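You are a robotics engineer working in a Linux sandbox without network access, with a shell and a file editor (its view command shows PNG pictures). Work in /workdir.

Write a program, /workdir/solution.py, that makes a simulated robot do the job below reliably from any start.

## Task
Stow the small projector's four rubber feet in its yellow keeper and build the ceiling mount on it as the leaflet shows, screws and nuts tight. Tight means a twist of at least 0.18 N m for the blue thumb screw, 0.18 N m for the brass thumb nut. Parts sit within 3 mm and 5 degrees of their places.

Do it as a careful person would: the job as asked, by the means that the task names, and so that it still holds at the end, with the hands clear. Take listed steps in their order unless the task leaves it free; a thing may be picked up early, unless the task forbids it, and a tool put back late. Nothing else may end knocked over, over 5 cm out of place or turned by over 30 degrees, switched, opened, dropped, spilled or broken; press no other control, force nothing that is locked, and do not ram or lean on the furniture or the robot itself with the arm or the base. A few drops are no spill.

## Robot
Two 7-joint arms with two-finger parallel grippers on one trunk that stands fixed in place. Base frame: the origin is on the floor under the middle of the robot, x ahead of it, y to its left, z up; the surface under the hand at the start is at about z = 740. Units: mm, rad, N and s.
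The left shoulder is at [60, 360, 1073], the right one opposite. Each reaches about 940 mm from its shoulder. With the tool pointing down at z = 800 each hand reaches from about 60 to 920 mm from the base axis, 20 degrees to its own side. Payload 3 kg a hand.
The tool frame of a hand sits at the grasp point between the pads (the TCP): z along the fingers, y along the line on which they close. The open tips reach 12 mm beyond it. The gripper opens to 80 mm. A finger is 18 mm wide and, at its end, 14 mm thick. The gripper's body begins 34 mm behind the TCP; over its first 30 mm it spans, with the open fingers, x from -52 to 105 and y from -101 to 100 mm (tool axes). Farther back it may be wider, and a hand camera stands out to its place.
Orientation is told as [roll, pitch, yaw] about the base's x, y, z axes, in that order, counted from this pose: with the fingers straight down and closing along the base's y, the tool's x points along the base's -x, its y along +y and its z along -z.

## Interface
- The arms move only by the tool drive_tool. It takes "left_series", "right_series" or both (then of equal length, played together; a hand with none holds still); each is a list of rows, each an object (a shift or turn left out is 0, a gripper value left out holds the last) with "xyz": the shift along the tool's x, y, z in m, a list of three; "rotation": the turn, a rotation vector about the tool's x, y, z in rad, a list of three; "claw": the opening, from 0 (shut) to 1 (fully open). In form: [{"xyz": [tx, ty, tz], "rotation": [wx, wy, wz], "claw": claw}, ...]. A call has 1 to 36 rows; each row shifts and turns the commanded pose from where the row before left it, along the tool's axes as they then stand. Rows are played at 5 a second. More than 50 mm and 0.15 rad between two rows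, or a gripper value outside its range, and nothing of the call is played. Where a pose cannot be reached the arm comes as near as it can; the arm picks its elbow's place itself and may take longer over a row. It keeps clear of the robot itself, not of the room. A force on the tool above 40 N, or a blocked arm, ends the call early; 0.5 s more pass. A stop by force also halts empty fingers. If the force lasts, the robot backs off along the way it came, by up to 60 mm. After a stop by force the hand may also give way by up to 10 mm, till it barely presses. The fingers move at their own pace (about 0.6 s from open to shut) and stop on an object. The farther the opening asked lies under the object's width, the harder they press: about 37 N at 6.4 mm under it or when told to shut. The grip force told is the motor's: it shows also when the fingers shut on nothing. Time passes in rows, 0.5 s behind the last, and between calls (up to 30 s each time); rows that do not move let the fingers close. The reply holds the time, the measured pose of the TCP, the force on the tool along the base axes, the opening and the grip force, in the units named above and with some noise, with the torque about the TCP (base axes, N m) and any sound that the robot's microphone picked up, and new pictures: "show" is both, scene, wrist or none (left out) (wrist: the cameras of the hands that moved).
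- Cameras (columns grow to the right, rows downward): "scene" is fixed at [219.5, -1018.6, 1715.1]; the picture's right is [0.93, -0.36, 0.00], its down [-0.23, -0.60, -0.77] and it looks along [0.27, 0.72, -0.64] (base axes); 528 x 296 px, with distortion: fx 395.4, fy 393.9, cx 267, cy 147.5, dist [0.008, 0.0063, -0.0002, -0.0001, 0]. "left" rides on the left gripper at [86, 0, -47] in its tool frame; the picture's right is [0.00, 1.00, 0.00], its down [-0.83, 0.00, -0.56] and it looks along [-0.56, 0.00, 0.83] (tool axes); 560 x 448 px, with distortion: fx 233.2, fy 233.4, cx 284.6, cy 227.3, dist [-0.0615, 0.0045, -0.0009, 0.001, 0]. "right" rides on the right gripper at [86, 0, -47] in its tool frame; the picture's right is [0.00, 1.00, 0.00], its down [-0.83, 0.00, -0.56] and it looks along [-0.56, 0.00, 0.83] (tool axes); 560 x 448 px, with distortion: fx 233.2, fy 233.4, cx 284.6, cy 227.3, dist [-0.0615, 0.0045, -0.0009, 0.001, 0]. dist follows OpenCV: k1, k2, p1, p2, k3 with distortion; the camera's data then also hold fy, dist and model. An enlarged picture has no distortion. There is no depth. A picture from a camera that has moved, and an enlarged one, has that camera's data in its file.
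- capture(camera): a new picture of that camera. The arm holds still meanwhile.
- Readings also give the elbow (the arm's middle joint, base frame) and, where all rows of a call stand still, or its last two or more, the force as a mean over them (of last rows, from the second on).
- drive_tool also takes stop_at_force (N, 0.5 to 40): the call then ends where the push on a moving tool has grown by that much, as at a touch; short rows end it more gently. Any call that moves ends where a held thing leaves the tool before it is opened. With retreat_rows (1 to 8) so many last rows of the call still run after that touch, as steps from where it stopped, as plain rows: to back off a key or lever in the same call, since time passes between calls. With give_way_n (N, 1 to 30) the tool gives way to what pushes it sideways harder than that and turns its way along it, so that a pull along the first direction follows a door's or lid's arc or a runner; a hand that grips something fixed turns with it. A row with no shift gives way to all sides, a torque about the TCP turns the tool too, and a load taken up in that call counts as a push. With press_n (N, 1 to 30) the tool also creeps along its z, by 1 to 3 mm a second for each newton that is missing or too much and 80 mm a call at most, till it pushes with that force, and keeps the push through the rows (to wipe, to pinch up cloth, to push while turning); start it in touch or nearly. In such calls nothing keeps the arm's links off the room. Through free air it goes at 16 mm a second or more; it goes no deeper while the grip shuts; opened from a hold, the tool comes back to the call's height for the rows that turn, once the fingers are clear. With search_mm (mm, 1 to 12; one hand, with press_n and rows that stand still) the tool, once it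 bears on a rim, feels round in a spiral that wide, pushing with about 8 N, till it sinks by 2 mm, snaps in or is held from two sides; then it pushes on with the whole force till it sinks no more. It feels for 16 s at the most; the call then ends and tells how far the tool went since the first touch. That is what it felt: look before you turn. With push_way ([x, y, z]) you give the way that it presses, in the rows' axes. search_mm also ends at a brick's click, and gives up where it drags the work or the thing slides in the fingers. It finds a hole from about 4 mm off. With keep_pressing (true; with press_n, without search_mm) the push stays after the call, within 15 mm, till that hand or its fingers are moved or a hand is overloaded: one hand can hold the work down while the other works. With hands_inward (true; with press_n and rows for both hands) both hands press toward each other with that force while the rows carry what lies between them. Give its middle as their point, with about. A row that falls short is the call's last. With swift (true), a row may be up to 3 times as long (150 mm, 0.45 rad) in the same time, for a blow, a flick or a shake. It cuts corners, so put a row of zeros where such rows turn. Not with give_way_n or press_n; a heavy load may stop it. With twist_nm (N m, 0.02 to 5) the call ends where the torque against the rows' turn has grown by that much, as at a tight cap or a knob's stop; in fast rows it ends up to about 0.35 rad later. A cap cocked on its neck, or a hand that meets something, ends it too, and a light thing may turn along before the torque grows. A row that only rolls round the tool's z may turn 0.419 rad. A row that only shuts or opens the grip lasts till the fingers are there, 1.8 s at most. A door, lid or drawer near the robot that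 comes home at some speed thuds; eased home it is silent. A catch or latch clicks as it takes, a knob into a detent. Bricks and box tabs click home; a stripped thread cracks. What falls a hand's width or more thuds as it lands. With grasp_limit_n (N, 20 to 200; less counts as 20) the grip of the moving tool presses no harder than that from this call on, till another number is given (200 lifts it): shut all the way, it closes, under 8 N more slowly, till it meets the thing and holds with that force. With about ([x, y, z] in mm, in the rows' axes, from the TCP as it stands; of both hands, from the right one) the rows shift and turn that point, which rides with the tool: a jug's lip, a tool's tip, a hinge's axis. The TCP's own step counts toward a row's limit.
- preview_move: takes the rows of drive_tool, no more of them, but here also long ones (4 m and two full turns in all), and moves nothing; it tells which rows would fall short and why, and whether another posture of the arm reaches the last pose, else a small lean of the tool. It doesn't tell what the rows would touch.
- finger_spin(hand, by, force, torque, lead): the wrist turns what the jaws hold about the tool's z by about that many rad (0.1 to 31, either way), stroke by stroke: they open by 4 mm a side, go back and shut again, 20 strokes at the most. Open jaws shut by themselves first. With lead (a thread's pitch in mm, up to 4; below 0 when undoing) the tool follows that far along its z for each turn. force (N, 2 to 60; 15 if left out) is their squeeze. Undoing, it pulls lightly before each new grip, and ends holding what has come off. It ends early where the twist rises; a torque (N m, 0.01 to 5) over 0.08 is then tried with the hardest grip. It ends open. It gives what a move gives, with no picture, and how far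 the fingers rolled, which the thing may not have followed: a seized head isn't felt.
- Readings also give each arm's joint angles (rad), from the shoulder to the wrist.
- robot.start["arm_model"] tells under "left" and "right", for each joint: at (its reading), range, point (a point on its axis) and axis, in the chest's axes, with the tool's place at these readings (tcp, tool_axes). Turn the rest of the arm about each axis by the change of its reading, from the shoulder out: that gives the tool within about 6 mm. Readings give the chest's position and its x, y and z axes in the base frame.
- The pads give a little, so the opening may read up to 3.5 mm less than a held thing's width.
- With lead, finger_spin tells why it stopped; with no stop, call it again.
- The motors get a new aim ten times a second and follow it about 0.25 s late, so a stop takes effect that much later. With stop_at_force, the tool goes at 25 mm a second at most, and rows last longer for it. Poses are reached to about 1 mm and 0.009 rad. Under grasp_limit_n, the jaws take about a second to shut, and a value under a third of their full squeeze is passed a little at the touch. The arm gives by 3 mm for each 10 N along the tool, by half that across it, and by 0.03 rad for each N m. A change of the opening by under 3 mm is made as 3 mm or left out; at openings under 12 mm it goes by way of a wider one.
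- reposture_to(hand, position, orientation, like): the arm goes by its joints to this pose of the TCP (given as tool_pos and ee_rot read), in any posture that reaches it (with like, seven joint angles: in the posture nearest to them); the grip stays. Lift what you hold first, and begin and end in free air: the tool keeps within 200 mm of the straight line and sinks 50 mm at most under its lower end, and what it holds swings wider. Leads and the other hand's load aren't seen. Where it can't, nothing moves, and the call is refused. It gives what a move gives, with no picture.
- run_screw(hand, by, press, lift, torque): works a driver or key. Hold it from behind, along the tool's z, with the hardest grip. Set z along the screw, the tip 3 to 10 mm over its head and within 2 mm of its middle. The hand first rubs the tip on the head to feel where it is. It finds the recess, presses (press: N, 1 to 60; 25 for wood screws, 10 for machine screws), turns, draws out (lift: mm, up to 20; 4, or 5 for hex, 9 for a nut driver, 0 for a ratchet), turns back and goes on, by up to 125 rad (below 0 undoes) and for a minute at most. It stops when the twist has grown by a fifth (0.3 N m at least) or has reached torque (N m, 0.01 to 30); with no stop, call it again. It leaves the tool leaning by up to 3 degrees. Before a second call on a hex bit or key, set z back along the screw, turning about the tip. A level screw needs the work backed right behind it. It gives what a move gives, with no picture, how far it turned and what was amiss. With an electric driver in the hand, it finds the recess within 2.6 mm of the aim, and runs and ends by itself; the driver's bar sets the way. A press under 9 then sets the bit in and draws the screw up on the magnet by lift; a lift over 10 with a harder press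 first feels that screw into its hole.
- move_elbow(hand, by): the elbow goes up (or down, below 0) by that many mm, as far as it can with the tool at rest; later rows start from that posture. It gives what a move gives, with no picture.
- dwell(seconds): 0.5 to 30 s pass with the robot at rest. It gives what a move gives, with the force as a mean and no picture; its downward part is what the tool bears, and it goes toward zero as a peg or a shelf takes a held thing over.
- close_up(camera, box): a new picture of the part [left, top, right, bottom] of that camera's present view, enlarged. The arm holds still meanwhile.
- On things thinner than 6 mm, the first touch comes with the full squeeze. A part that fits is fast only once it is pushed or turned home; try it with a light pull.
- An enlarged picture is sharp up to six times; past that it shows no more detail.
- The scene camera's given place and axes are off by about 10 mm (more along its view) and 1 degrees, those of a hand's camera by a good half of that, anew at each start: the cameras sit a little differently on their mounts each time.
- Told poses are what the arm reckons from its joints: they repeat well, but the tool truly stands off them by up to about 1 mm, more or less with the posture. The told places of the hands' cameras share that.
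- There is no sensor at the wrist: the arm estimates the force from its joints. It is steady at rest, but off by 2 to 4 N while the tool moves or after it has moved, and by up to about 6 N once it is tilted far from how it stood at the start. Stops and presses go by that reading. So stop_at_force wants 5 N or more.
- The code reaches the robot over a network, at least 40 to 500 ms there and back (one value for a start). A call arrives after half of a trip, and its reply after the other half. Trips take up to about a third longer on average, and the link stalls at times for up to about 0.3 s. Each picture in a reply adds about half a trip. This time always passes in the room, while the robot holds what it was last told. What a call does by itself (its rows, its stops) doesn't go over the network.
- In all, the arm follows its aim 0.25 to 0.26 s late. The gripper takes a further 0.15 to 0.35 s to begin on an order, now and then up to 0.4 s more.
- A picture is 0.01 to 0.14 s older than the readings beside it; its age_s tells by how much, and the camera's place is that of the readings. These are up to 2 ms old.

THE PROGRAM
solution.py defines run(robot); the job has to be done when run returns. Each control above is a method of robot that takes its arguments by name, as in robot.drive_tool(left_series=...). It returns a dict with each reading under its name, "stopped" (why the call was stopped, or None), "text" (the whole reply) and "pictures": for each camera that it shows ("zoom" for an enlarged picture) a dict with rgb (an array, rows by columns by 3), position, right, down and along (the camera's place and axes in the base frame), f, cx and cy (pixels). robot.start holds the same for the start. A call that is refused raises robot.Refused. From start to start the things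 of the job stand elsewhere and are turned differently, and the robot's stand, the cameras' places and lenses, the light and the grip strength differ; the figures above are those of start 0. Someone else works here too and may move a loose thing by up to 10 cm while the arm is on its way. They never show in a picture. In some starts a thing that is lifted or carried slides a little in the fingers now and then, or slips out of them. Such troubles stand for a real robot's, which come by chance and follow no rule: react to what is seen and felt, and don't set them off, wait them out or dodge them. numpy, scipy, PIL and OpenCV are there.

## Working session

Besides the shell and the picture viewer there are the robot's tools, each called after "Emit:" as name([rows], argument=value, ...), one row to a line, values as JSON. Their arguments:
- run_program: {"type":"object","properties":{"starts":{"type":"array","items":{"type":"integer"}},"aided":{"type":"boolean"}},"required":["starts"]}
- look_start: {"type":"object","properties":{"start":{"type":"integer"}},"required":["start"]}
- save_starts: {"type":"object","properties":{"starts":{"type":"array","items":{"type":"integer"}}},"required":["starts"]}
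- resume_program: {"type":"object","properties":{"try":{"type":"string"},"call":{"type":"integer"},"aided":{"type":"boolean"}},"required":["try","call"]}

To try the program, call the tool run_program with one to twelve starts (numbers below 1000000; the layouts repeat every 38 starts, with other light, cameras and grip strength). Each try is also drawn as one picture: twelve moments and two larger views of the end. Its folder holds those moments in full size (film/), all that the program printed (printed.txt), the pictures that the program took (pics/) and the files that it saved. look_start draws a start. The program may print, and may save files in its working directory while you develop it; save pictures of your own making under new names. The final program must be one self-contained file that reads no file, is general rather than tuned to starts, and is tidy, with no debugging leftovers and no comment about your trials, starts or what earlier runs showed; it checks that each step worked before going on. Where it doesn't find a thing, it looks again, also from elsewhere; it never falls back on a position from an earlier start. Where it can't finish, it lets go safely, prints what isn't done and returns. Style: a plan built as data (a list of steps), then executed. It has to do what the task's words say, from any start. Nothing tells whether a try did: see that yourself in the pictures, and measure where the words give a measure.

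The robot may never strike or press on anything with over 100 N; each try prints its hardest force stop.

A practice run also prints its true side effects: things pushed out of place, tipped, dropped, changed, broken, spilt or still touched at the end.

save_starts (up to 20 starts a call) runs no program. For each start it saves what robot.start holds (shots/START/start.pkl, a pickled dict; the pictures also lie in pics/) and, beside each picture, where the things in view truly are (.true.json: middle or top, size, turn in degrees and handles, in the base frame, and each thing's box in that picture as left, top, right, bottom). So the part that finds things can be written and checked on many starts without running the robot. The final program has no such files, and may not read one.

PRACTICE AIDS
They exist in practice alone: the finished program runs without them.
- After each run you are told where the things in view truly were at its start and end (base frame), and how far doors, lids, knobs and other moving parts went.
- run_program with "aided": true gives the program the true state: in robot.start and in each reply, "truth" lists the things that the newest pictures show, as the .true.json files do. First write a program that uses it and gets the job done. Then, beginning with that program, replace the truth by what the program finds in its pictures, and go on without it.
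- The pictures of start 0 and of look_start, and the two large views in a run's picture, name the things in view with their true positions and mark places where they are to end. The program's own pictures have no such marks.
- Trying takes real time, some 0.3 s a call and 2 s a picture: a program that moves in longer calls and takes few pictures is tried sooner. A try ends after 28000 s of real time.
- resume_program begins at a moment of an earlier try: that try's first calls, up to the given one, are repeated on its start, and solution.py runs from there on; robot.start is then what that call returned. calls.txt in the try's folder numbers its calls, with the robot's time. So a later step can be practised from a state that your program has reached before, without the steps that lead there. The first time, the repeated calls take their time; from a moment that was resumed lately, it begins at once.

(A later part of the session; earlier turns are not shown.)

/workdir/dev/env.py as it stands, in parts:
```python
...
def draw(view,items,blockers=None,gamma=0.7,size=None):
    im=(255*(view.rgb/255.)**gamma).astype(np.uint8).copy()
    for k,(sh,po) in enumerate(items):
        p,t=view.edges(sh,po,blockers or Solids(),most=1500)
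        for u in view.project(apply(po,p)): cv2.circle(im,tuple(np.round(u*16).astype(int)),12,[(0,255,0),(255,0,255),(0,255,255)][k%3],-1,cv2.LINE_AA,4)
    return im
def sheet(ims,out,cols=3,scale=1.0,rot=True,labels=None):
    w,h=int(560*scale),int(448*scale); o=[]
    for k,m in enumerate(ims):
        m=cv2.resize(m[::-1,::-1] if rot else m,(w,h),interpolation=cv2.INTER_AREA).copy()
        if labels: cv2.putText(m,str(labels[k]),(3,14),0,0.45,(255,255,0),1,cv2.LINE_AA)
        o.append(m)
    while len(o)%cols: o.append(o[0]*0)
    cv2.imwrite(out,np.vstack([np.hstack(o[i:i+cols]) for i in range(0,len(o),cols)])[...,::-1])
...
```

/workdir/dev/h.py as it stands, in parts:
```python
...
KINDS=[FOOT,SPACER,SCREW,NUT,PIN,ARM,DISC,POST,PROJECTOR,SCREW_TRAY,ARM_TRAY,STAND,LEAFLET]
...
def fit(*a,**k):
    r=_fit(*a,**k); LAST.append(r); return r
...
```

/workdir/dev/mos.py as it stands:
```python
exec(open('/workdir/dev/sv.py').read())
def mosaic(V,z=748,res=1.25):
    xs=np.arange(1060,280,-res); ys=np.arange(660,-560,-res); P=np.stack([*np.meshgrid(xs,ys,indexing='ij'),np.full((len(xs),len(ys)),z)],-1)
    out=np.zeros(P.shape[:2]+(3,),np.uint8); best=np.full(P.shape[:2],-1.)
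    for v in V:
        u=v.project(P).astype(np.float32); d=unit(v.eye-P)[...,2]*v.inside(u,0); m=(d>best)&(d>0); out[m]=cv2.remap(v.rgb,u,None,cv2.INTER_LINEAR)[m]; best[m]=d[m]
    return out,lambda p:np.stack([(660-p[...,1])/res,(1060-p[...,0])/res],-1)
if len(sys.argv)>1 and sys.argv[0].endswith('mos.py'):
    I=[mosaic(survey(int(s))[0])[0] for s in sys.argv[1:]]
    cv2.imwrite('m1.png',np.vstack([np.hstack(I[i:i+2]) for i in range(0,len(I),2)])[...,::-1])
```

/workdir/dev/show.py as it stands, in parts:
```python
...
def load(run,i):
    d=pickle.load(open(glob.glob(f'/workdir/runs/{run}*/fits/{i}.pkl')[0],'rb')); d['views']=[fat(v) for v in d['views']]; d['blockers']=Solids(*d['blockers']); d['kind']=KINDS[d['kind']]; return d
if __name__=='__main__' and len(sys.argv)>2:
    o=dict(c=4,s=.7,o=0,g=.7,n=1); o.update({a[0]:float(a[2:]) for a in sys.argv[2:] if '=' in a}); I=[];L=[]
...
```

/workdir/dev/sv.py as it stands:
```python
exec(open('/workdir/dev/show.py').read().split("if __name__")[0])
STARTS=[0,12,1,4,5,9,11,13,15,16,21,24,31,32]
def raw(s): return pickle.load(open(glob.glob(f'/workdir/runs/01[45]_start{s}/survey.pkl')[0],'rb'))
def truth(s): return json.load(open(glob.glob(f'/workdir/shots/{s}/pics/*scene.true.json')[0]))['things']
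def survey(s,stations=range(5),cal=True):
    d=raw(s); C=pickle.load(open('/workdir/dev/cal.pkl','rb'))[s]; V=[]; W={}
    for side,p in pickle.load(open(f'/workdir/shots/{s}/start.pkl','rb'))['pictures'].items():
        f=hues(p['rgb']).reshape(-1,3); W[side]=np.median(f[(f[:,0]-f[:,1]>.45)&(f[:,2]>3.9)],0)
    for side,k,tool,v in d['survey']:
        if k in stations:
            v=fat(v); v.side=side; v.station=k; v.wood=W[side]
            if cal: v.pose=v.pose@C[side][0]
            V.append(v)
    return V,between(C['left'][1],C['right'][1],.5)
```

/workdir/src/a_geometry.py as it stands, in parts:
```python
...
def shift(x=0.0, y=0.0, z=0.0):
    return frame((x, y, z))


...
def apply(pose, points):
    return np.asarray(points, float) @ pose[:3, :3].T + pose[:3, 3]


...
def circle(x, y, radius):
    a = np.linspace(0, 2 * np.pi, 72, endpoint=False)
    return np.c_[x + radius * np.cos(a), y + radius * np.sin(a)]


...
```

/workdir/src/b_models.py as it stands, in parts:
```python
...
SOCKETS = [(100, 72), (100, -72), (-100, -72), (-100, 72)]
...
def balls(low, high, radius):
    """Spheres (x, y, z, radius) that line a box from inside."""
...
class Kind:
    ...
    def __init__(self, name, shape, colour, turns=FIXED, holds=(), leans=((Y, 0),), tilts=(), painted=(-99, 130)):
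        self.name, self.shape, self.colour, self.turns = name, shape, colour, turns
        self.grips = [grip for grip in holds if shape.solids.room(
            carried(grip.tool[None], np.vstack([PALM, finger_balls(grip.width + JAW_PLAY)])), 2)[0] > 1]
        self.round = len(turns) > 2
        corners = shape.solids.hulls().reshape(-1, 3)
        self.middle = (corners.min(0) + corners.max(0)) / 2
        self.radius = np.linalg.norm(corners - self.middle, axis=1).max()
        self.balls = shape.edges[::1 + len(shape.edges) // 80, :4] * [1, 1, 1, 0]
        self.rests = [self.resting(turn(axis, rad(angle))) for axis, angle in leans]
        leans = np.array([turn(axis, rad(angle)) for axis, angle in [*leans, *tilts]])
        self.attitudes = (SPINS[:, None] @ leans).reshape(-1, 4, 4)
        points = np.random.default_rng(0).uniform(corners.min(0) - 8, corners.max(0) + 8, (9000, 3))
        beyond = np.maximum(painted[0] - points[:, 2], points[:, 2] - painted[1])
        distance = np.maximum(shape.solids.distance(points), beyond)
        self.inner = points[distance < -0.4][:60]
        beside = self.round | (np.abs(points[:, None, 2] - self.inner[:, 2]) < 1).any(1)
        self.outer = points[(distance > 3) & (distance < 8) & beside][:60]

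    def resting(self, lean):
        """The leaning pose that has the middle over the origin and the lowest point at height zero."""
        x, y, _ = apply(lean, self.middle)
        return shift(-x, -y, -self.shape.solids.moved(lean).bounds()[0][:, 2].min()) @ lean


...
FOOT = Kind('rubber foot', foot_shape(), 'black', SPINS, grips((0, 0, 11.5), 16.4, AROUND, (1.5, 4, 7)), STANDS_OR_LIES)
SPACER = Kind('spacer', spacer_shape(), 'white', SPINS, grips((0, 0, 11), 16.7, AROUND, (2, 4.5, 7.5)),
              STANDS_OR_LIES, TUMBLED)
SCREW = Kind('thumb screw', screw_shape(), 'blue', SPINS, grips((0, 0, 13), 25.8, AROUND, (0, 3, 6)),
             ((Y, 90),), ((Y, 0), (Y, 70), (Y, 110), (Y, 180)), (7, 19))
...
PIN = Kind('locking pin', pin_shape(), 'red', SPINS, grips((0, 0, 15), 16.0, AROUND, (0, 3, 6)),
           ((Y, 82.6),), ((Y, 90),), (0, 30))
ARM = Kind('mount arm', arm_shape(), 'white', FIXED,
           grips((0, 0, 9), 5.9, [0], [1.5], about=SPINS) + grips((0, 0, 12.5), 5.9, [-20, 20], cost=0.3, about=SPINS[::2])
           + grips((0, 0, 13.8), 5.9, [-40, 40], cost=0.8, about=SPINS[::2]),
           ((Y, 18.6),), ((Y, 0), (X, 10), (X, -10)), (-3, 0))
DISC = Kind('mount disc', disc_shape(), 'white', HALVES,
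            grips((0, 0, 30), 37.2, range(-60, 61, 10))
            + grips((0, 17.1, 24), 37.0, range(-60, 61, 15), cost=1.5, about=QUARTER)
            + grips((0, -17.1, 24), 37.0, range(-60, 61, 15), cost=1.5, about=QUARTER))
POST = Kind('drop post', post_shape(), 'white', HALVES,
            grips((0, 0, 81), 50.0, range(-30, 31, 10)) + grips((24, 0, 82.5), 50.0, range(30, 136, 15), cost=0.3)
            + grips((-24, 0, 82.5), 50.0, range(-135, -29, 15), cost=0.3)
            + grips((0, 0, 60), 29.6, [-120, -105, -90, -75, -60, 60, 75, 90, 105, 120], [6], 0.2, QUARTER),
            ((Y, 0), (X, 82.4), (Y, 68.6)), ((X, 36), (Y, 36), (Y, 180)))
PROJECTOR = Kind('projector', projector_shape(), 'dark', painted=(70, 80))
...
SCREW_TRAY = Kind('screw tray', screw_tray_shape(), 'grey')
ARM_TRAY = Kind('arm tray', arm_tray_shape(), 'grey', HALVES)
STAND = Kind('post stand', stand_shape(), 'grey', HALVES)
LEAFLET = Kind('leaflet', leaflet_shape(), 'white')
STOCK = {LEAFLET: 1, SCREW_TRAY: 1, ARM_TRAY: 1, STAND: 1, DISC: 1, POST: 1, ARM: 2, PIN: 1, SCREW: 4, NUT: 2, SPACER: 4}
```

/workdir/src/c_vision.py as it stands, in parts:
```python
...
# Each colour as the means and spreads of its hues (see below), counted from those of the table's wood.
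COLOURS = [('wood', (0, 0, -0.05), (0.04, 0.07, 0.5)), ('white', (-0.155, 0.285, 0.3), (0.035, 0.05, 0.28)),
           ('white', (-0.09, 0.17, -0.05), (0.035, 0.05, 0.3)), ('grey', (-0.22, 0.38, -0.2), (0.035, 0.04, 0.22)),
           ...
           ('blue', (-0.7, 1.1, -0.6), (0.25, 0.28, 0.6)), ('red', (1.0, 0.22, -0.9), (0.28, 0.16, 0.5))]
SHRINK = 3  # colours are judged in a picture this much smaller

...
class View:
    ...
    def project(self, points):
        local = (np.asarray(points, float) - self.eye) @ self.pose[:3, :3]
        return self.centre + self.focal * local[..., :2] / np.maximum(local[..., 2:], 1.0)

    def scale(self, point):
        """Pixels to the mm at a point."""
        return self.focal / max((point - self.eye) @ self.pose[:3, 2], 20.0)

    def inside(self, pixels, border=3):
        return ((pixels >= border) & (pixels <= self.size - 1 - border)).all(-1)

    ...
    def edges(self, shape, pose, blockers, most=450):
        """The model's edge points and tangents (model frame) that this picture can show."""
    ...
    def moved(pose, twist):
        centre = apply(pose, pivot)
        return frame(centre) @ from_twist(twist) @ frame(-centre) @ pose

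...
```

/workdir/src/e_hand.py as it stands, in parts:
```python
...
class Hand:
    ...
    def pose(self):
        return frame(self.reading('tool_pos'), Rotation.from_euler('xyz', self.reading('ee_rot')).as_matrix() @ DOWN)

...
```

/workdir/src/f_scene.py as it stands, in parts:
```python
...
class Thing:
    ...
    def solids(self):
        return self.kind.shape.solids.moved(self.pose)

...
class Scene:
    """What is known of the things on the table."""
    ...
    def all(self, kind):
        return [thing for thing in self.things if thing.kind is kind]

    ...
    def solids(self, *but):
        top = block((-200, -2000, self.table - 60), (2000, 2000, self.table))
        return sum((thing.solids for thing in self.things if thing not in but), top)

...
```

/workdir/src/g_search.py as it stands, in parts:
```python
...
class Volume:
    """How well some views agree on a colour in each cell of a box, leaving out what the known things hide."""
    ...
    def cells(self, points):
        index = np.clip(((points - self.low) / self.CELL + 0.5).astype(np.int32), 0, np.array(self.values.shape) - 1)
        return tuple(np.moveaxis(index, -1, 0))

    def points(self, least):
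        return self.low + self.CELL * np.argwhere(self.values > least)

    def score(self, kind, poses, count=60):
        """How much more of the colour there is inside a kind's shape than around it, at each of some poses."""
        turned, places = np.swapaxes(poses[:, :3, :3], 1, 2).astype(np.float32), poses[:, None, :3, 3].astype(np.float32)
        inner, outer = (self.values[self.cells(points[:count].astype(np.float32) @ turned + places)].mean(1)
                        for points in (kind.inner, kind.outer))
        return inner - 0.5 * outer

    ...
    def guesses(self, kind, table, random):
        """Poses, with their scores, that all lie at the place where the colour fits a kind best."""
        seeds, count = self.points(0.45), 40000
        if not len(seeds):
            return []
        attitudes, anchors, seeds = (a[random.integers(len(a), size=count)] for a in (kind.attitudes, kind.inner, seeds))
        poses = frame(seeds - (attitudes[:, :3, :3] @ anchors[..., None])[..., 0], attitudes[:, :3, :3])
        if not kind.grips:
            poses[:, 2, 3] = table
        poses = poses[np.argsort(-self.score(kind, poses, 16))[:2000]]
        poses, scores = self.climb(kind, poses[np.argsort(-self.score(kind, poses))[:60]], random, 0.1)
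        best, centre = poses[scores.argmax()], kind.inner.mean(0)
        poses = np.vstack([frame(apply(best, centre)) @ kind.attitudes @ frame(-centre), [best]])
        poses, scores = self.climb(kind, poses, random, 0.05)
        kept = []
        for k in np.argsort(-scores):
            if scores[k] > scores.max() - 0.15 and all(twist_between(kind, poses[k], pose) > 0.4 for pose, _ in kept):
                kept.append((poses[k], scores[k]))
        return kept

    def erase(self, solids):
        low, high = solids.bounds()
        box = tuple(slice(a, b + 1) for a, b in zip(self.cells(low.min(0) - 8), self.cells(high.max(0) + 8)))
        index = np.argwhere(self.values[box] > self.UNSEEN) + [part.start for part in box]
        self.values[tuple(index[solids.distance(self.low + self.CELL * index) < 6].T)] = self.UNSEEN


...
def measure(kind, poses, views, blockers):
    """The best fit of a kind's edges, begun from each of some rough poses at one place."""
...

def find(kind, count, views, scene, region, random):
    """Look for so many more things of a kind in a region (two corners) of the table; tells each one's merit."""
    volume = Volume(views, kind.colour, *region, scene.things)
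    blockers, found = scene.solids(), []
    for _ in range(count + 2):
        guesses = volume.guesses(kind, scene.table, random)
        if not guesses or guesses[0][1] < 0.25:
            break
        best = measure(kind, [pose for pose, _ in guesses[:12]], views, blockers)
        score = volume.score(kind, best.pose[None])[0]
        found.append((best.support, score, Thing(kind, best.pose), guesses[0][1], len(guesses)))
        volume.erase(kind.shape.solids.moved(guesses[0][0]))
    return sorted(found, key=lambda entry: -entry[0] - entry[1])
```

View /workdir/m1.png

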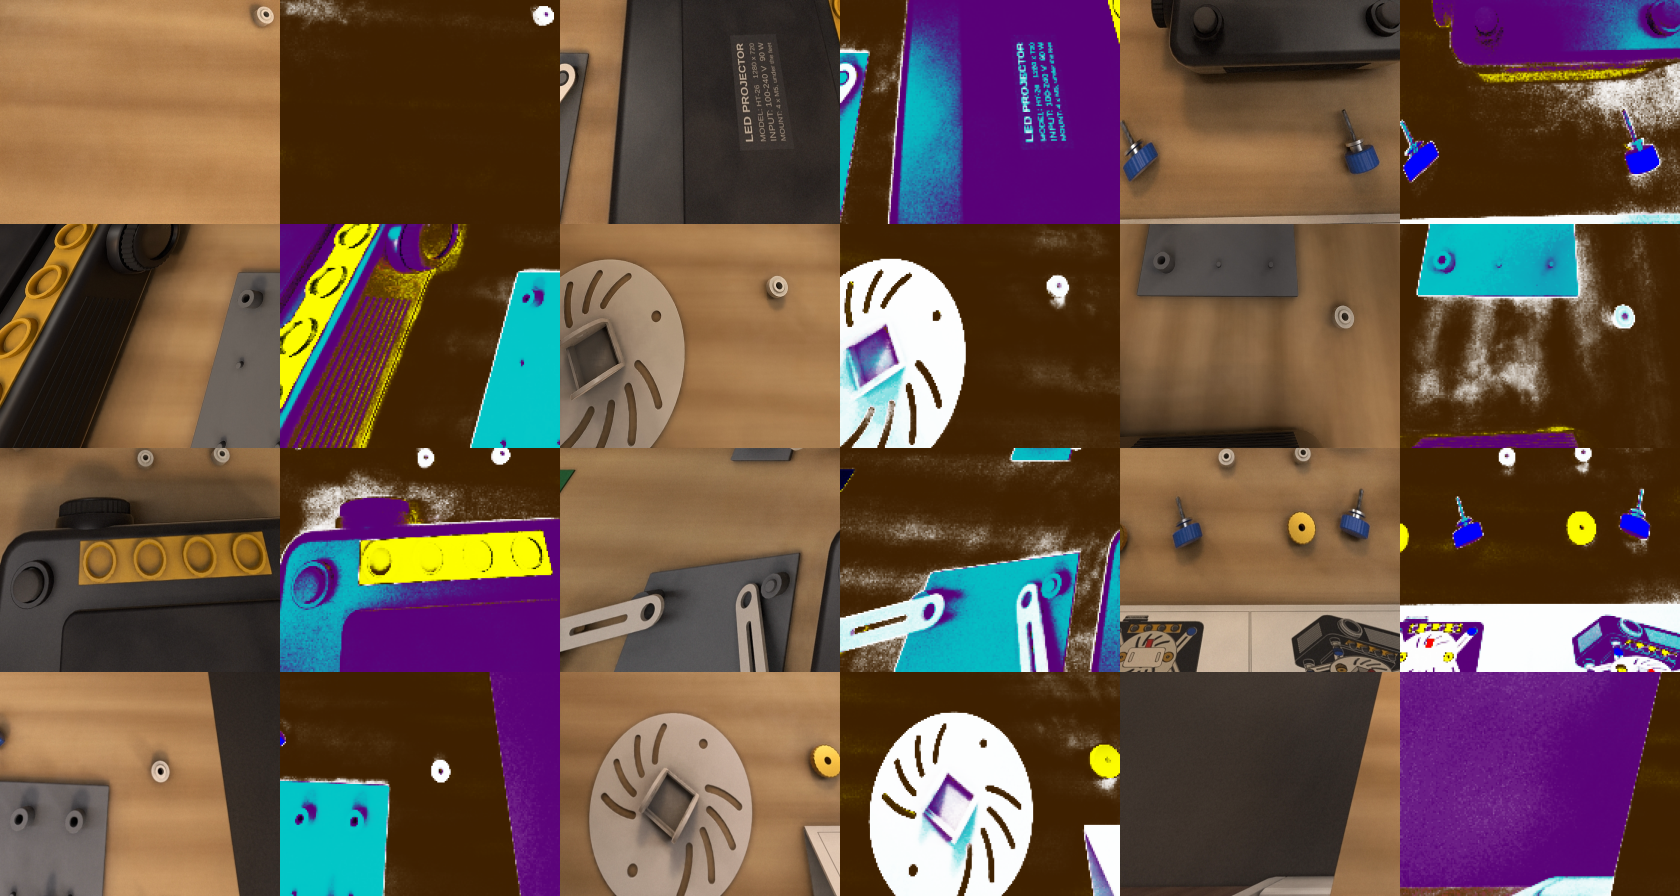

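```bash
cd /workdir; python - <<'E'
s=open('src/c_vision.py').read()
a=s.index("COLOURS = "); b=s.index("SHRINK = ")
s=s[:a]+'''COLOURS = [('wood', (0, 0, -0.05), (0.04, 0.07, 0.5)), ('wood', (-0.04, 0.09, -0.3), (0.03, 0.05, 0.3)),
           ('white', (-0.155, 0.285, 0.3), (0.035, 0.05, 0.28)), ('white', (-0.1, 0.2, 0.05), (0.035, 0.05, 0.3)),
           ('grey', (-0.22, 0.38, -0.2), (0.035, 0.04, 0.22)), ('dark', (-0.18, 0.38, -1.1), (0.07, 0.09, 0.35)),
           ('dark', (0, 0.05, -1.9), (0.1, 0.2, 0.35)), ('yellow', (0.08, -0.75, -0.2), (0.12, 0.3, 0.7)),
           ('blue', (-0.7, 1.1, -0.6), (0.25, 0.28, 0.6)), ('red', (1.0, 0.22, -0.9), (0.28, 0.16, 0.5))]
'''+s[b:]
open('src/c_vision.py','w').write(s)
E
cat > dev/d1.py <<'E'
exec(open('/workdir/dev/mos.py').read().split("if len(sys")[0])
NAMES=dict(SPACER='spacer',ARM='arm',DISC='disc',POST='post',PIN='pin',SCREW='screw')
ST=[int(c) for c in os.environ.get('ST','01234')]
for s in map(int,sys.argv[1:]):
    V,P=survey(s,ST); sc=Scene(P[2,3]); sc.things=[Thing(PROJECTOR,P)]+[Thing(FOOT,P@shift(x,y,89)) for x,y in SOCKETS]; T=truth(s); rnd=np.random.default_rng(0); t0=time.time(); print('== start',s)
    for kind,n in STOCK.items():
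        t1=time.time(); top=130 if kind in(LEAFLET,POST) else 55
        F=find(kind,n,V,sc,([290,-580,sc.table-3],[1060,640,sc.table+top]),rnd); sc.things+=[f[2] for f in F[:n]]
        C=np.array([t['centre'] for t in T if kind.name.split()[-1] in t['name'] and kind.grips]).reshape(-1,3)
        print('  %-11s %.1fs'%(kind.name,time.time()-t1),' '.join(('| ' if i==n else '')+'%.2f/%.2f(%d°%s)'%(f[0],f[1],np.degrees(np.arccos(f[2].pose[2,2])),' e%.0f'%np.linalg.norm(C-f[2].middle,axis=1).min() if len(C) and np.linalg.norm(C-f[2].middle,axis=1).min()<25 else '') for i,f in enumerate(F)))
    pickle.dump([(t.kind.name,t.pose) for t in sc.things],open(f'/workdir/dev/scenes/{s}.pkl','wb'))
E
mkdir -p dev/scenes; python dev/d1.py 5 24
```

```text
== start 5
  leaflet     2.9s 0.33/0.33(0°) | 0.20/0.31(0°) 0.15/0.33(0°)
  screw tray  4.4s 0.45/0.52(0°) | 0.38/0.39(0°) 0.19/0.20(0°)
  arm tray    2.0s 0.12/0.42(0°) | 0.15/0.24(0°)
  post stand  1.5s 0.14/0.42(0°) | 0.19/0.30(0°) 0.18/0.27(0°)
  mount disc  2.2s 0.76/0.63(0° e1) | 0.76/0.16(0° e1) 0.04/0.41(4°)
  drop post   3.0s 0.87/0.49(0° e1) | 0.19/0.44(15°) 0.11/0.35(89°)
  mount arm   2.8s 0.87/0.63(0° e1) 0.85/0.53(11° e1) | 0.30/0.43(25°) 0.17/0.37(7°)
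  locking pin 1.8s 0.60/0.74(87° e2) | 0.38/0.22(86° e19)
  thumb screw 3.9s 0.77/0.68(90°) 0.79/0.59(90°) 0.67/0.63(89° e1) 0.47/0.68(75° e3) | 0.38/0.23(60° e6)
  thumb nut   2.9s 0.90/0.72(1°) 0.88/0.70(0°) | 0.39/0.21(40°) 0.33/0.20(43°)
  spacer      3.8s 0.86/0.63(179° e1) 0.81/0.59(0° e1) 0.70/0.52(10° e2) 0.37/0.61(96°) | 0.26/0.50(109°) 0.23/0.41(154°)
== start 24
  leaflet     3.0s 0.69/0.29(0°) | 0.19/0.38(0°) 0.16/0.32(0°)
  screw tray  3.6s 0.58/0.54(0°) | 0.17/0.45(0°)
  arm tray    2.0s 0.16/0.36(0°) | 0.13/0.18(0°)
  post stand  1.8s 0.37/0.29(0°) | 0.30/0.25(0°) 0.12/0.30(0°)
  mount disc  2.7s 0.75/0.63(0° e0) | 0.44/0.20(0° e0) 0.02/0.45(7°)
  drop post   3.2s 0.22/0.50(28° e25) | 0.15/0.45(41°) 0.07/0.44(39°)
  mount arm   3.3s 0.26/0.33(15°) 0.01/0.43(9°) | 0.01/0.40(14°) 0.00/0.40(18°)
  locking pin 1.2s 0.47/0.74(92° e3)
  thumb screw 3.3s 0.75/0.66(90° e1) 0.67/0.68(89° e1) 0.72/0.61(90°) 0.70/0.63(90°)
  thumb nut   2.8s 0.86/0.76(2°) 0.80/0.74(2°) | 0.45/0.40(26°) 0.44/0.20(141°)
  spacer      3.8s 0.76/0.77(91° e1) 0.77/0.66(0° e1) 0.79/0.64(179° e0) 0.71/0.49(0° e2) | 0.32/0.58(104°) 0.26/0.57(138°)
```

```bash
cd /workdir; cat > dev/ov.py <<'E'
# ov.py start:kind[:index][:nviews] ... -> overlays in best survey views ; start:all -> mosaic
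exec(open('/workdir/dev/mos.py').read().split("if len(sys")[0])
def scene(s):
    sc=Scene(740.); sc.things=[Thing(KINDS[n],p) for n,p in pickle.load(open(f'/workdir/dev/scenes/{s}.pkl','rb'))]; return sc
def bestviews(t,V,n):
    p=apply(t.pose,t.kind.balls[:,:3]); w=[v.inside(v.project(p)).mean()*v.scale(p.mean(0))**.3 for v in V]; return [V[k] for k in np.argsort(w)[::-1][:n]]
if __name__=='__main__' and sys.argv[0].endswith('ov.py'):
    I=[];L=[];M=[]
    for a in sys.argv[1:]:
        a=a.split(':'); s=int(a[0]); V,P=survey(s); sc=scene(s)
        if a[1]=='all':
            m,pr=mosaic(V,res=1.5); m=m.copy()
            for t in sc.things:
                for u in pr(apply(t.pose,t.kind.shape.edges[:,:3]))*1.25/1.25: cv2.circle(m,tuple(np.round(u*16).astype(int)),6,(0,255,0) if t.kind.grips else (255,0,255),-1,cv2.LINE_AA,4)
            cv2.putText(m,str(s),(5,25),0,0.9,(0,255,0),2); M.append(m); continue
        t=[t for t in sc.things if a[1] in t.kind.name][int(a[2]) if len(a)>2 else 0]
        for v in bestviews(t,V,int(a[3]) if len(a)>3 else 3):
            m=draw(v,[(t.kind.shape,t.pose)],sc.solids(t))
            if t.kind.radius<50:
                c=v.project(t.middle); r=max(t.kind.radius*1.8*v.scale(t.middle),30); m=cv2.warpAffine((255*(v.rgb/255.)**.7).astype(np.uint8),np.array([[224/r,0,280-c[0]*224/r],[0,224/r,224-c[1]*224/r]]),(560,448),flags=cv2.INTER_CUBIC)
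                for u in (v.project(apply(t.pose,v.edges(t.kind.shape,t.pose,sc.solids(t))[0]))-c)*224/r+[280,224]: cv2.circle(m,tuple(np.round(u).astype(int)),2,(0,255,0),-1)
            I.append(m); L.append(':'.join(a))
    if M:
        while len(M)%2: M.append(M[0]*0)
        cv2.imwrite('m1.png',np.vstack([np.hstack(M[i:i+2]) for i in range(0,len(M),2)])[...,::-1])
    else: sheet(I,'m1.png',int(os.environ.get('C',3)),float(os.environ.get('S',1)),labels=L)
E
python dev/ov.py "24:screw tray" "24:arm tray" 24:stand:0:2 24:leaflet:0:1
```

```text
(no output)
```

View /workdir/m1.png

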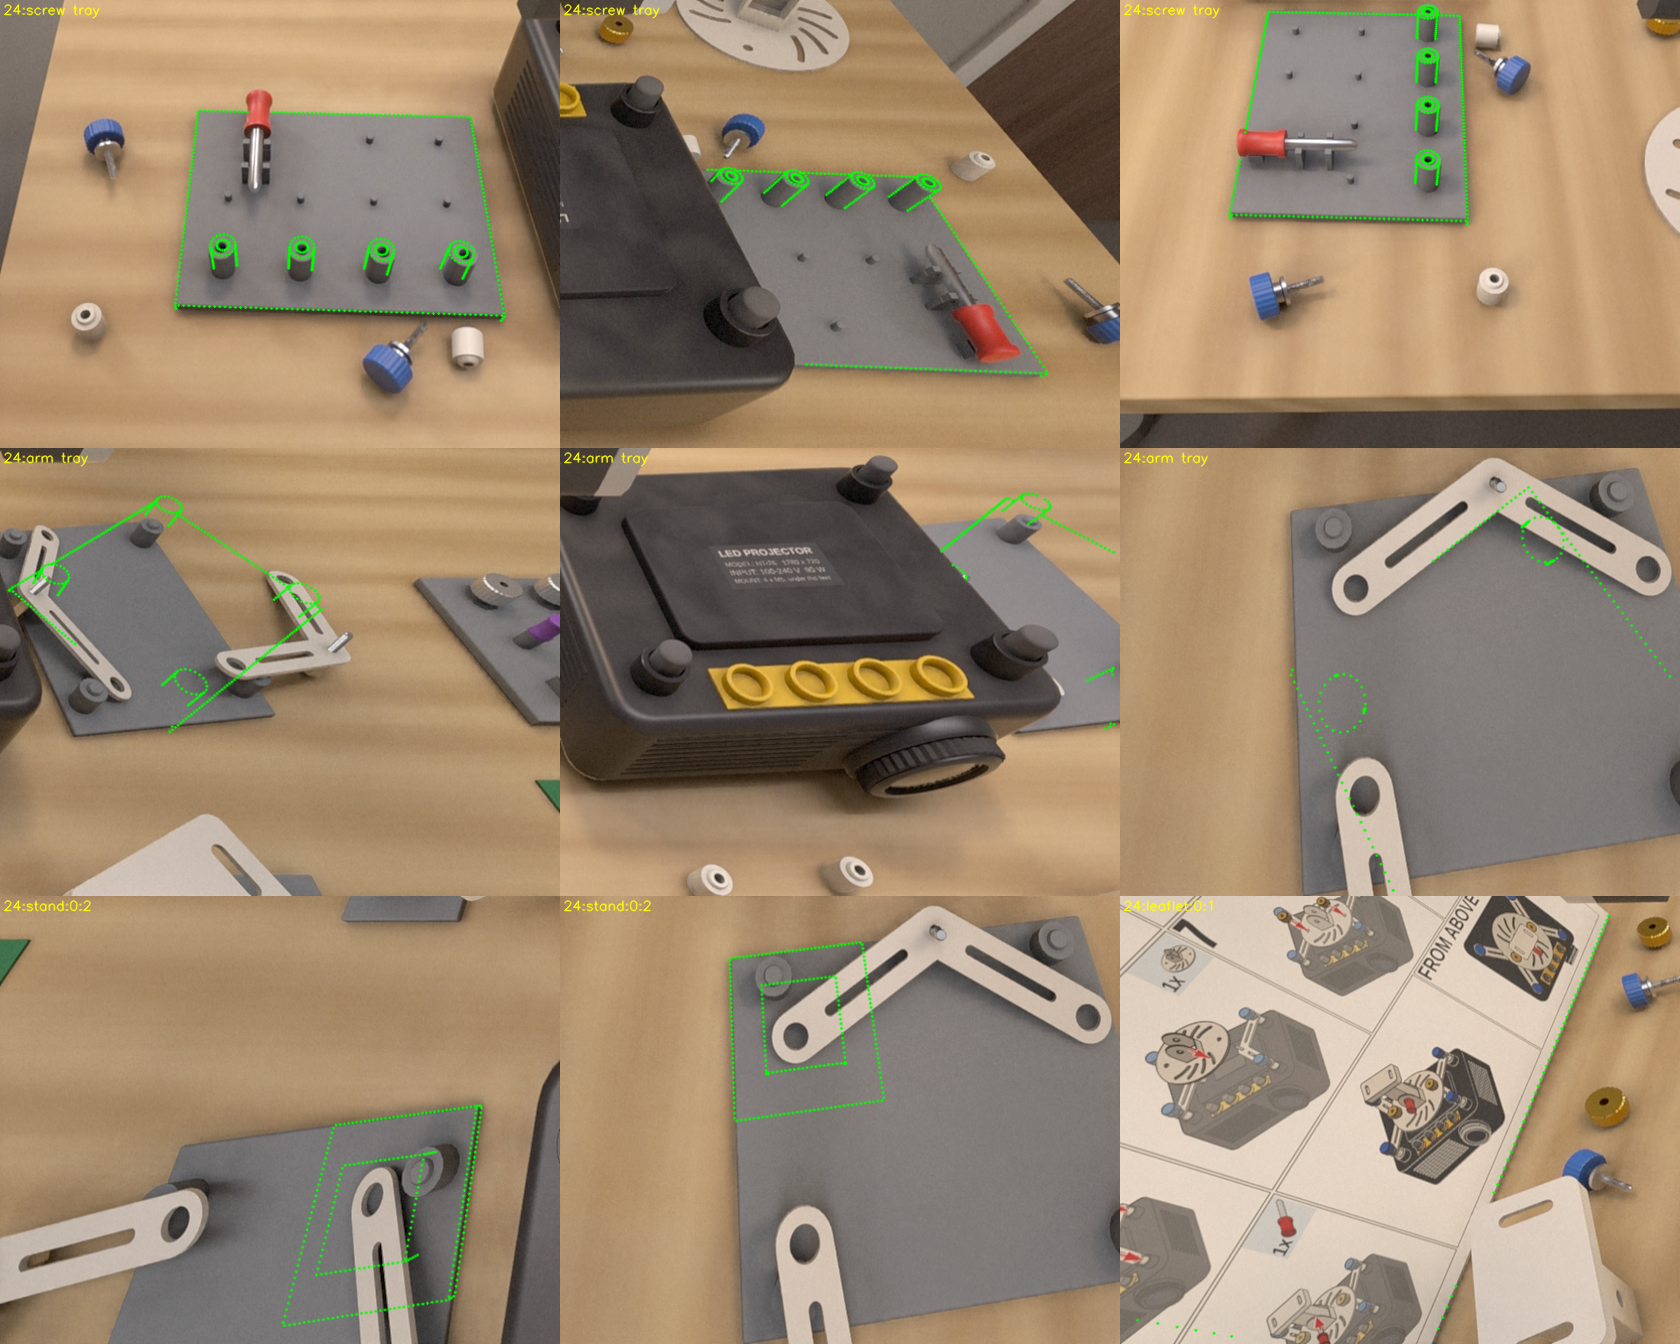

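```bash
cd /workdir; python - <<'E'
s=open('src/b_models.py').read()
s=s.replace("corners.max(0) + 8, (9000, 3))","corners.max(0) + 8, (30000, 3))")
s=s.replace("self.inner = points[distance < -0.4][:60]","count = int(np.clip(2 * self.radius, 60, 240))\n        self.inner = points[distance < -0.4][:count]")
s=s.replace("& beside][:60]","& beside][:count]")
s=s.replace("STOCK = {LEAFLET: 1, SCREW_TRAY: 1, ARM_TRAY: 1, STAND: 1, DISC: 1, POST: 1, ARM: 2,","STOCK = {LEAFLET: 1, DISC: 1, ARM: 2, POST: 1, SCREW_TRAY: 1, ARM_TRAY: 1, STAND: 1,")
open('src/b_models.py','w').write(s)
s=open('src/g_search.py').read()
s=s.replace("def score(self, kind, poses, count=60):","def score(self, kind, poses, count=None):")
s=s.replace("poses[np.argsort(-self.score(kind, poses))[:60]]","poses[np.argsort(-self.score(kind, poses))[:40]]").replace("self.score(kind, poses, 16)","self.score(kind, poses, 24)")
open('src/g_search.py','w').write(s)
E
python dev/d1.py 5 24; python dev/ov.py 5:all 24:all
```

```text
== start 5
  leaflet     3.7s 0.77/0.33(0°) | 0.58/0.27(0°) 0.32/0.26(0°)
  mount disc  2.1s 0.76/0.50(0° e1) | 0.04/0.43(2°) 0.00/0.39(3°)
  mount arm   3.8s 0.87/0.63(0° e1) 0.85/0.53(11° e1) | 0.18/0.37(7°) 0.02/0.37(9°)
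  drop post   3.8s 0.87/0.49(0° e1) | 0.14/0.41(100°) 0.07/0.38(56°)
  screw tray  4.2s 0.45/0.46(0°) | 0.42/0.38(0°)
  arm tray    1.9s 0.24/0.39(0°)
  post stand  1.7s 0.32/0.28(0°) | 0.13/0.38(0°) 0.23/0.20(0°)
  locking pin 1.2s 0.71/0.74(91° e0)
  thumb screw 3.3s 0.76/0.67(90°) 0.79/0.59(90°) 0.67/0.62(89° e1) 0.47/0.70(72° e3)
  thumb nut   2.8s 0.90/0.73(1°) 0.88/0.70(0°) | 0.38/0.20(40°) 0.25/0.23(52°)
  spacer      3.8s 0.86/0.64(179° e1) 0.81/0.61(179° e3) 0.75/0.53(1° e2) 0.79/0.39(178° e2) | 0.44/0.48(155°) 0.40/0.51(137°)
== start 24
  leaflet     4.0s 0.77/0.36(0°) | 0.82/0.27(0°) 0.76/0.34(0°)
  mount disc  2.9s 0.75/0.50(0° e1) | 0.01/0.42(4°) 0.01/0.39(7°)
  mount arm   4.3s 0.87/0.59(10° e1) 0.87/0.58(19° e1) | 0.01/0.46(19°) 0.01/0.39(22°)
  drop post   4.2s 0.91/0.54(0° e1) | 0.12/0.44(40°) 0.11/0.42(34°)
  screw tray  4.3s 0.66/0.46(0°) | 0.38/0.38(0°)
  arm tray    2.0s 0.64/0.39(0°)
  post stand  1.6s 0.81/0.31(0°) | 0.05/0.25(0°)
  locking pin 1.3s 0.48/0.74(92° e3)
  thumb screw 4.0s 0.75/0.70(90° e1) 0.67/0.69(89° e1) 0.70/0.63(90°) 0.63/0.61(88°) | 0.31/0.22(72° e6)
  thumb nut   2.9s 0.86/0.76(2°) 0.80/0.74(2°) | 0.55/0.22(53°) 0.38/0.34(13°)
  spacer      4.0s 0.75/0.76(91° e1) 0.77/0.70(0° e2) 0.79/0.65(179° e0) 0.71/0.52(0° e2) | 0.21/0.55(130°) 0.05/0.50(137°)
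```

View /workdir/m1.png

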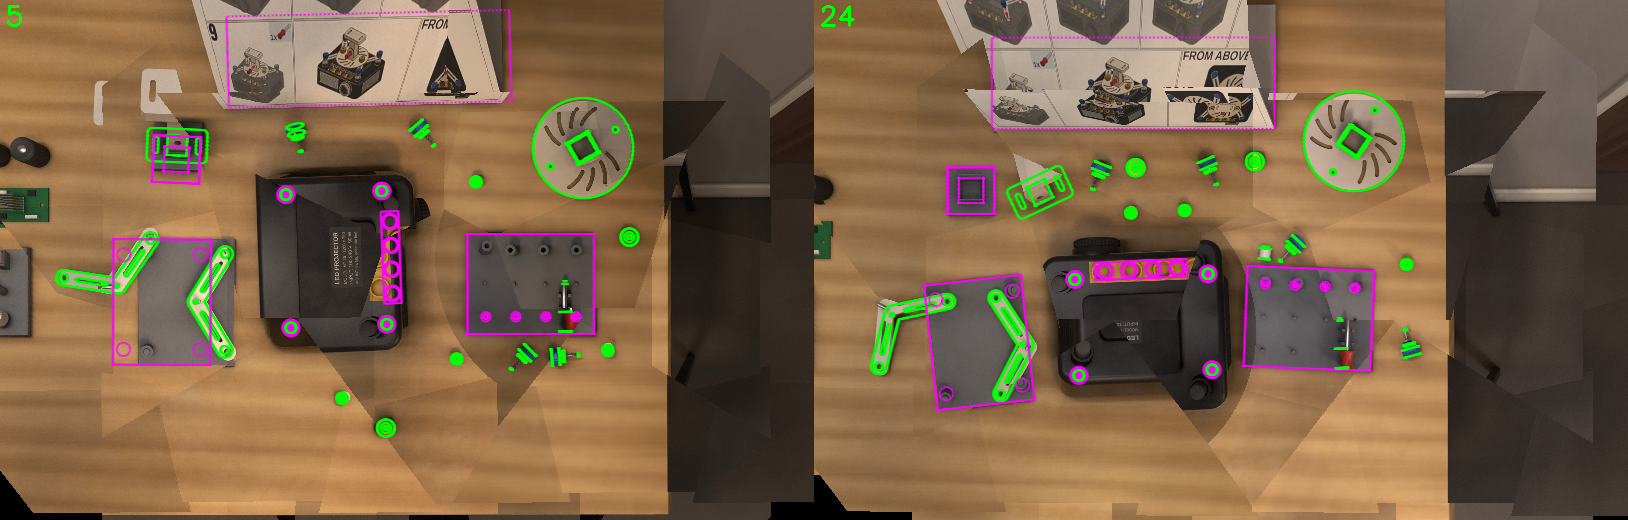

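```bash
cd /workdir; python - <<'E'
s=open('src/b_models.py').read()
a=s.index("        points = np.random.default_rng(0)"); b=s.index("    def resting")
s=s[:a]+'''        low, high = corners.min(0), corners.max(0)
        margin, count = 6 + self.radius / 20, int(np.clip(2 * self.radius, 60, 240))
        points = np.random.default_rng(0).uniform(low - margin, high + margin, (30000, 3))
        distance = np.maximum(shape.solids.distance(points), np.maximum(painted[0] - points[:, 2], points[:, 2] - painted[1]))
        self.inner = points[distance < -0.4][:count]  # points that have its colour, and points around it that don't
        if high[2] - low[2] < 50 and not self.round:
            points[:, 2] = np.median(self.inner[:, 2])
            distance = shape.solids.distance(points)
        self.outer = points[(distance > 3) & (distance < margin)][:count]

'''+s[b:]
open('src/b_models.py','w').write(s)
s=open('src/g_search.py').read()
a=s.index("def find(")
s=s[:a]+'''def find(kind, count, views, scene, region, random):
    """Look for up to so many more things of a kind in a region (two corners) of the table."""
    volume = Volume(views, kind.colour, *region, scene.things)
    found = []
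    for _ in range(count + 3):
        guesses = volume.guesses(kind, scene.table, random)
        if not guesses or guesses[0][1] < 0.2 or sum(merit > 1.15 for merit, _ in found) >= count:
            break
        best = measure(kind, [pose for pose, _ in guesses[:12]], views, scene.solids())
        thing = Thing(kind, best.pose)
        thing.note = (best.support, volume.score(kind, best.pose[None])[0])
        found.append((sum(thing.note), thing))
        volume.erase(kind.shape.solids.moved(guesses[0][0]))
    kept = []
    for merit, thing in sorted(found, key=lambda entry: -entry[0]):
        if all(np.mean(other.solids.distance(apply(thing.pose, kind.inner)) < 2) < 0.3 for other in kept):
            kept.append(thing)
    return kept
'''
s=s.replace("self.cells(low.min(0) - 8), self.cells(high.max(0) + 8)","self.cells(low.min(0) - 12), self.cells(high.max(0) + 12)").replace("index) < 6].T","index) < 10].T")
open('src/g_search.py','w').write(s)
s=open('dev/d1.py').read()
s=s.replace("sc.things+=[f[2] for f in F[:n]]","sc.things+=F[:n]; F=[(*t.note,t) for t in F]")
open('dev/d1.py','w').write(s)
E
cat > dev/tune.py <<'E'
exec(open('/workdir/dev/ov.py').read().split("if __name__=='__main__' and sys")[0])
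def tune(build,p,cases,step=.3,rounds=2,spread=(2,2,2,.03,.03,.03),reach=1.2,fixed=()):
    """cases: (views,pose,blockers); p: dict"""
    p=dict(p)
    def sc(p,keep=False):
        s=build(**p); F=[fit(s,c[1],c[0],spread,c[2],0,reach,.3) for c in cases]
        if keep:
            for c,f in zip(cases,F): c[1]=f.pose
        return np.mean([f.support for f in F])
    b=sc(p,True); print('start',round(b,3))
    for r in range(rounds):
        for k in p:
            if k in fixed: continue
            o=[sc({**p,k:p[k]+d}) for d in(-step,step)]; cur=o[0]+o[1]-2*b
            st=np.clip(-step*(o[1]-o[0])/2/cur,-1.5*step,1.5*step) if cur<0 else step*np.sign(o[1]-o[0]); q={**p,k:round(float(p[k]+st),2)}; n=sc(q)
            if n>b-.001: p,b=q,n
        b=sc(p,True); step*=.6; print(round(b,3),p,flush=True)
    return p
def cases(name,starts,n=4,ok=lambda t:True):
    C=[]
    for s in starts:
        V,P=survey(s); sc=scene(s)
        for t in sc.things:
            if name in t.kind.name and ok(t): C.append([bestviews(t,V,n),t.pose,sc.solids(t)])
        del V
    return C
E
(python dev/d1.py 5 24 0 12 1 4 9 > /tmp/a.txt &  python dev/d1.py 11 13 15 16 21 31 32 > /tmp/b.txt; wait); cat /tmp/a.txt /tmp/b.txt | grep -E "==|tray|stand|leaf" | cut -c1-70 | paste - - - - - | sed 's/  */ /g; s/(0°)//g'
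```

```text
== start 5	 leaflet 3.0s 0.78/0.40	 screw tray 2.1s 0.63/0.66	 arm tray 1.7s 0.69/0.56	 post stand 1.8s 0.37/0.30 | 0.25/0.25 0.16/0.26 0.19/0.
== start 24	 leaflet 3.1s 0.82/0.42	 screw tray 2.0s 0.66/0.68	 arm tray 1.8s 0.64/0.58	 post stand 1.2s 0.81/0.42
== start 0	 leaflet 4.8s 0.44/0.43 | 0.30/0.32 0.21/0.36 0.19/0.	 screw tray 3.0s 0.65/0.56 | 0.33/0.59	 arm tray 1.5s 0.57/0.63	 post stand 1.3s 0.75/0.50
== start 12	 leaflet 4.1s 0.66/0.39 | 0.14/0.38	 screw tray 3.6s 0.69/0.51 | 0.42/0.57	 arm tray 1.8s 0.67/0.58	 post stand 1.2s 0.77/0.51
== start 1	 leaflet 3.2s 0.80/0.43	 screw tray 4.1s 0.68/0.55 | 0.38/0.58	 arm tray 4.0s 0.57/0.55 | 0.36/0.37 0.20/0.23	 post stand 1.8s 0.76/0.49 | 0.37/0.48
== start 4	 leaflet 4.5s 0.75/0.39 | 0.22/0.37 0.30/0.28 0.25/0.	 screw tray 2.2s 0.61/0.64	 arm tray 1.9s 0.72/0.47	 post stand 1.2s 0.77/0.53
== start 9	 leaflet 3.1s 0.79/0.38	 screw tray 5.4s 0.94/0.26 | 0.46/0.60 0.42/0.58 0.08/0.	 arm tray 1.7s 0.64/0.59	 post stand 2.4s 0.78/0.53 | 0.30/0.59 0.23/0.59 0.23/0.
== start 11	 leaflet 4.4s 0.67/0.36 | 0.23/0.25	 screw tray 2.4s 0.62/0.59	 arm tray 1.7s 0.61/0.57	 post stand 1.2s 0.69/0.46
== start 13	 leaflet 3.0s 0.80/0.40	 screw tray 4.1s 0.63/0.56 | 0.34/0.65	 arm tray 1.8s 0.61/0.62	 post stand 1.2s 0.80/0.48
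== start 15	 leaflet 4.3s 0.65/0.37 | 0.42/0.28	 screw tray 2.5s 0.64/0.62	 arm tray 1.7s 0.66/0.62	 post stand 1.3s 0.82/0.54
== start 16	 leaflet 4.6s 0.64/0.45 | 0.45/0.37 0.14/0.50	 screw tray 2.2s 0.65/0.64	 arm tray 1.9s 0.64/0.56	 post stand 1.2s 0.78/0.53
== start 21	 leaflet 3.2s 0.84/0.41	 screw tray 2.6s 0.63/0.60	 arm tray 2.0s 0.71/0.49	 post stand 1.2s 0.75/0.52
== start 31	 leaflet 4.3s 0.63/0.42 | 0.17/0.43 0.18/0.41	 screw tray 2.3s 0.65/0.55	 arm tray 3.9s 0.58/0.52 | 0.62/0.25 0.23/0.34	 post stand 2.0s 0.74/0.40 | 0.35/0.43 0.39/0.34 0.26/0.
== start 32	 leaflet 4.5s 0.57/0.38 | 0.19/0.36	 screw tray 2.6s 0.68/0.57	 arm tray 4.0s 0.60/0.54 | 0.37/0.25 0.06/0.21	 post stand 1.8s 0.68/0.42 | 0.15/0.24 0.11/0.25 0.12/0.
```

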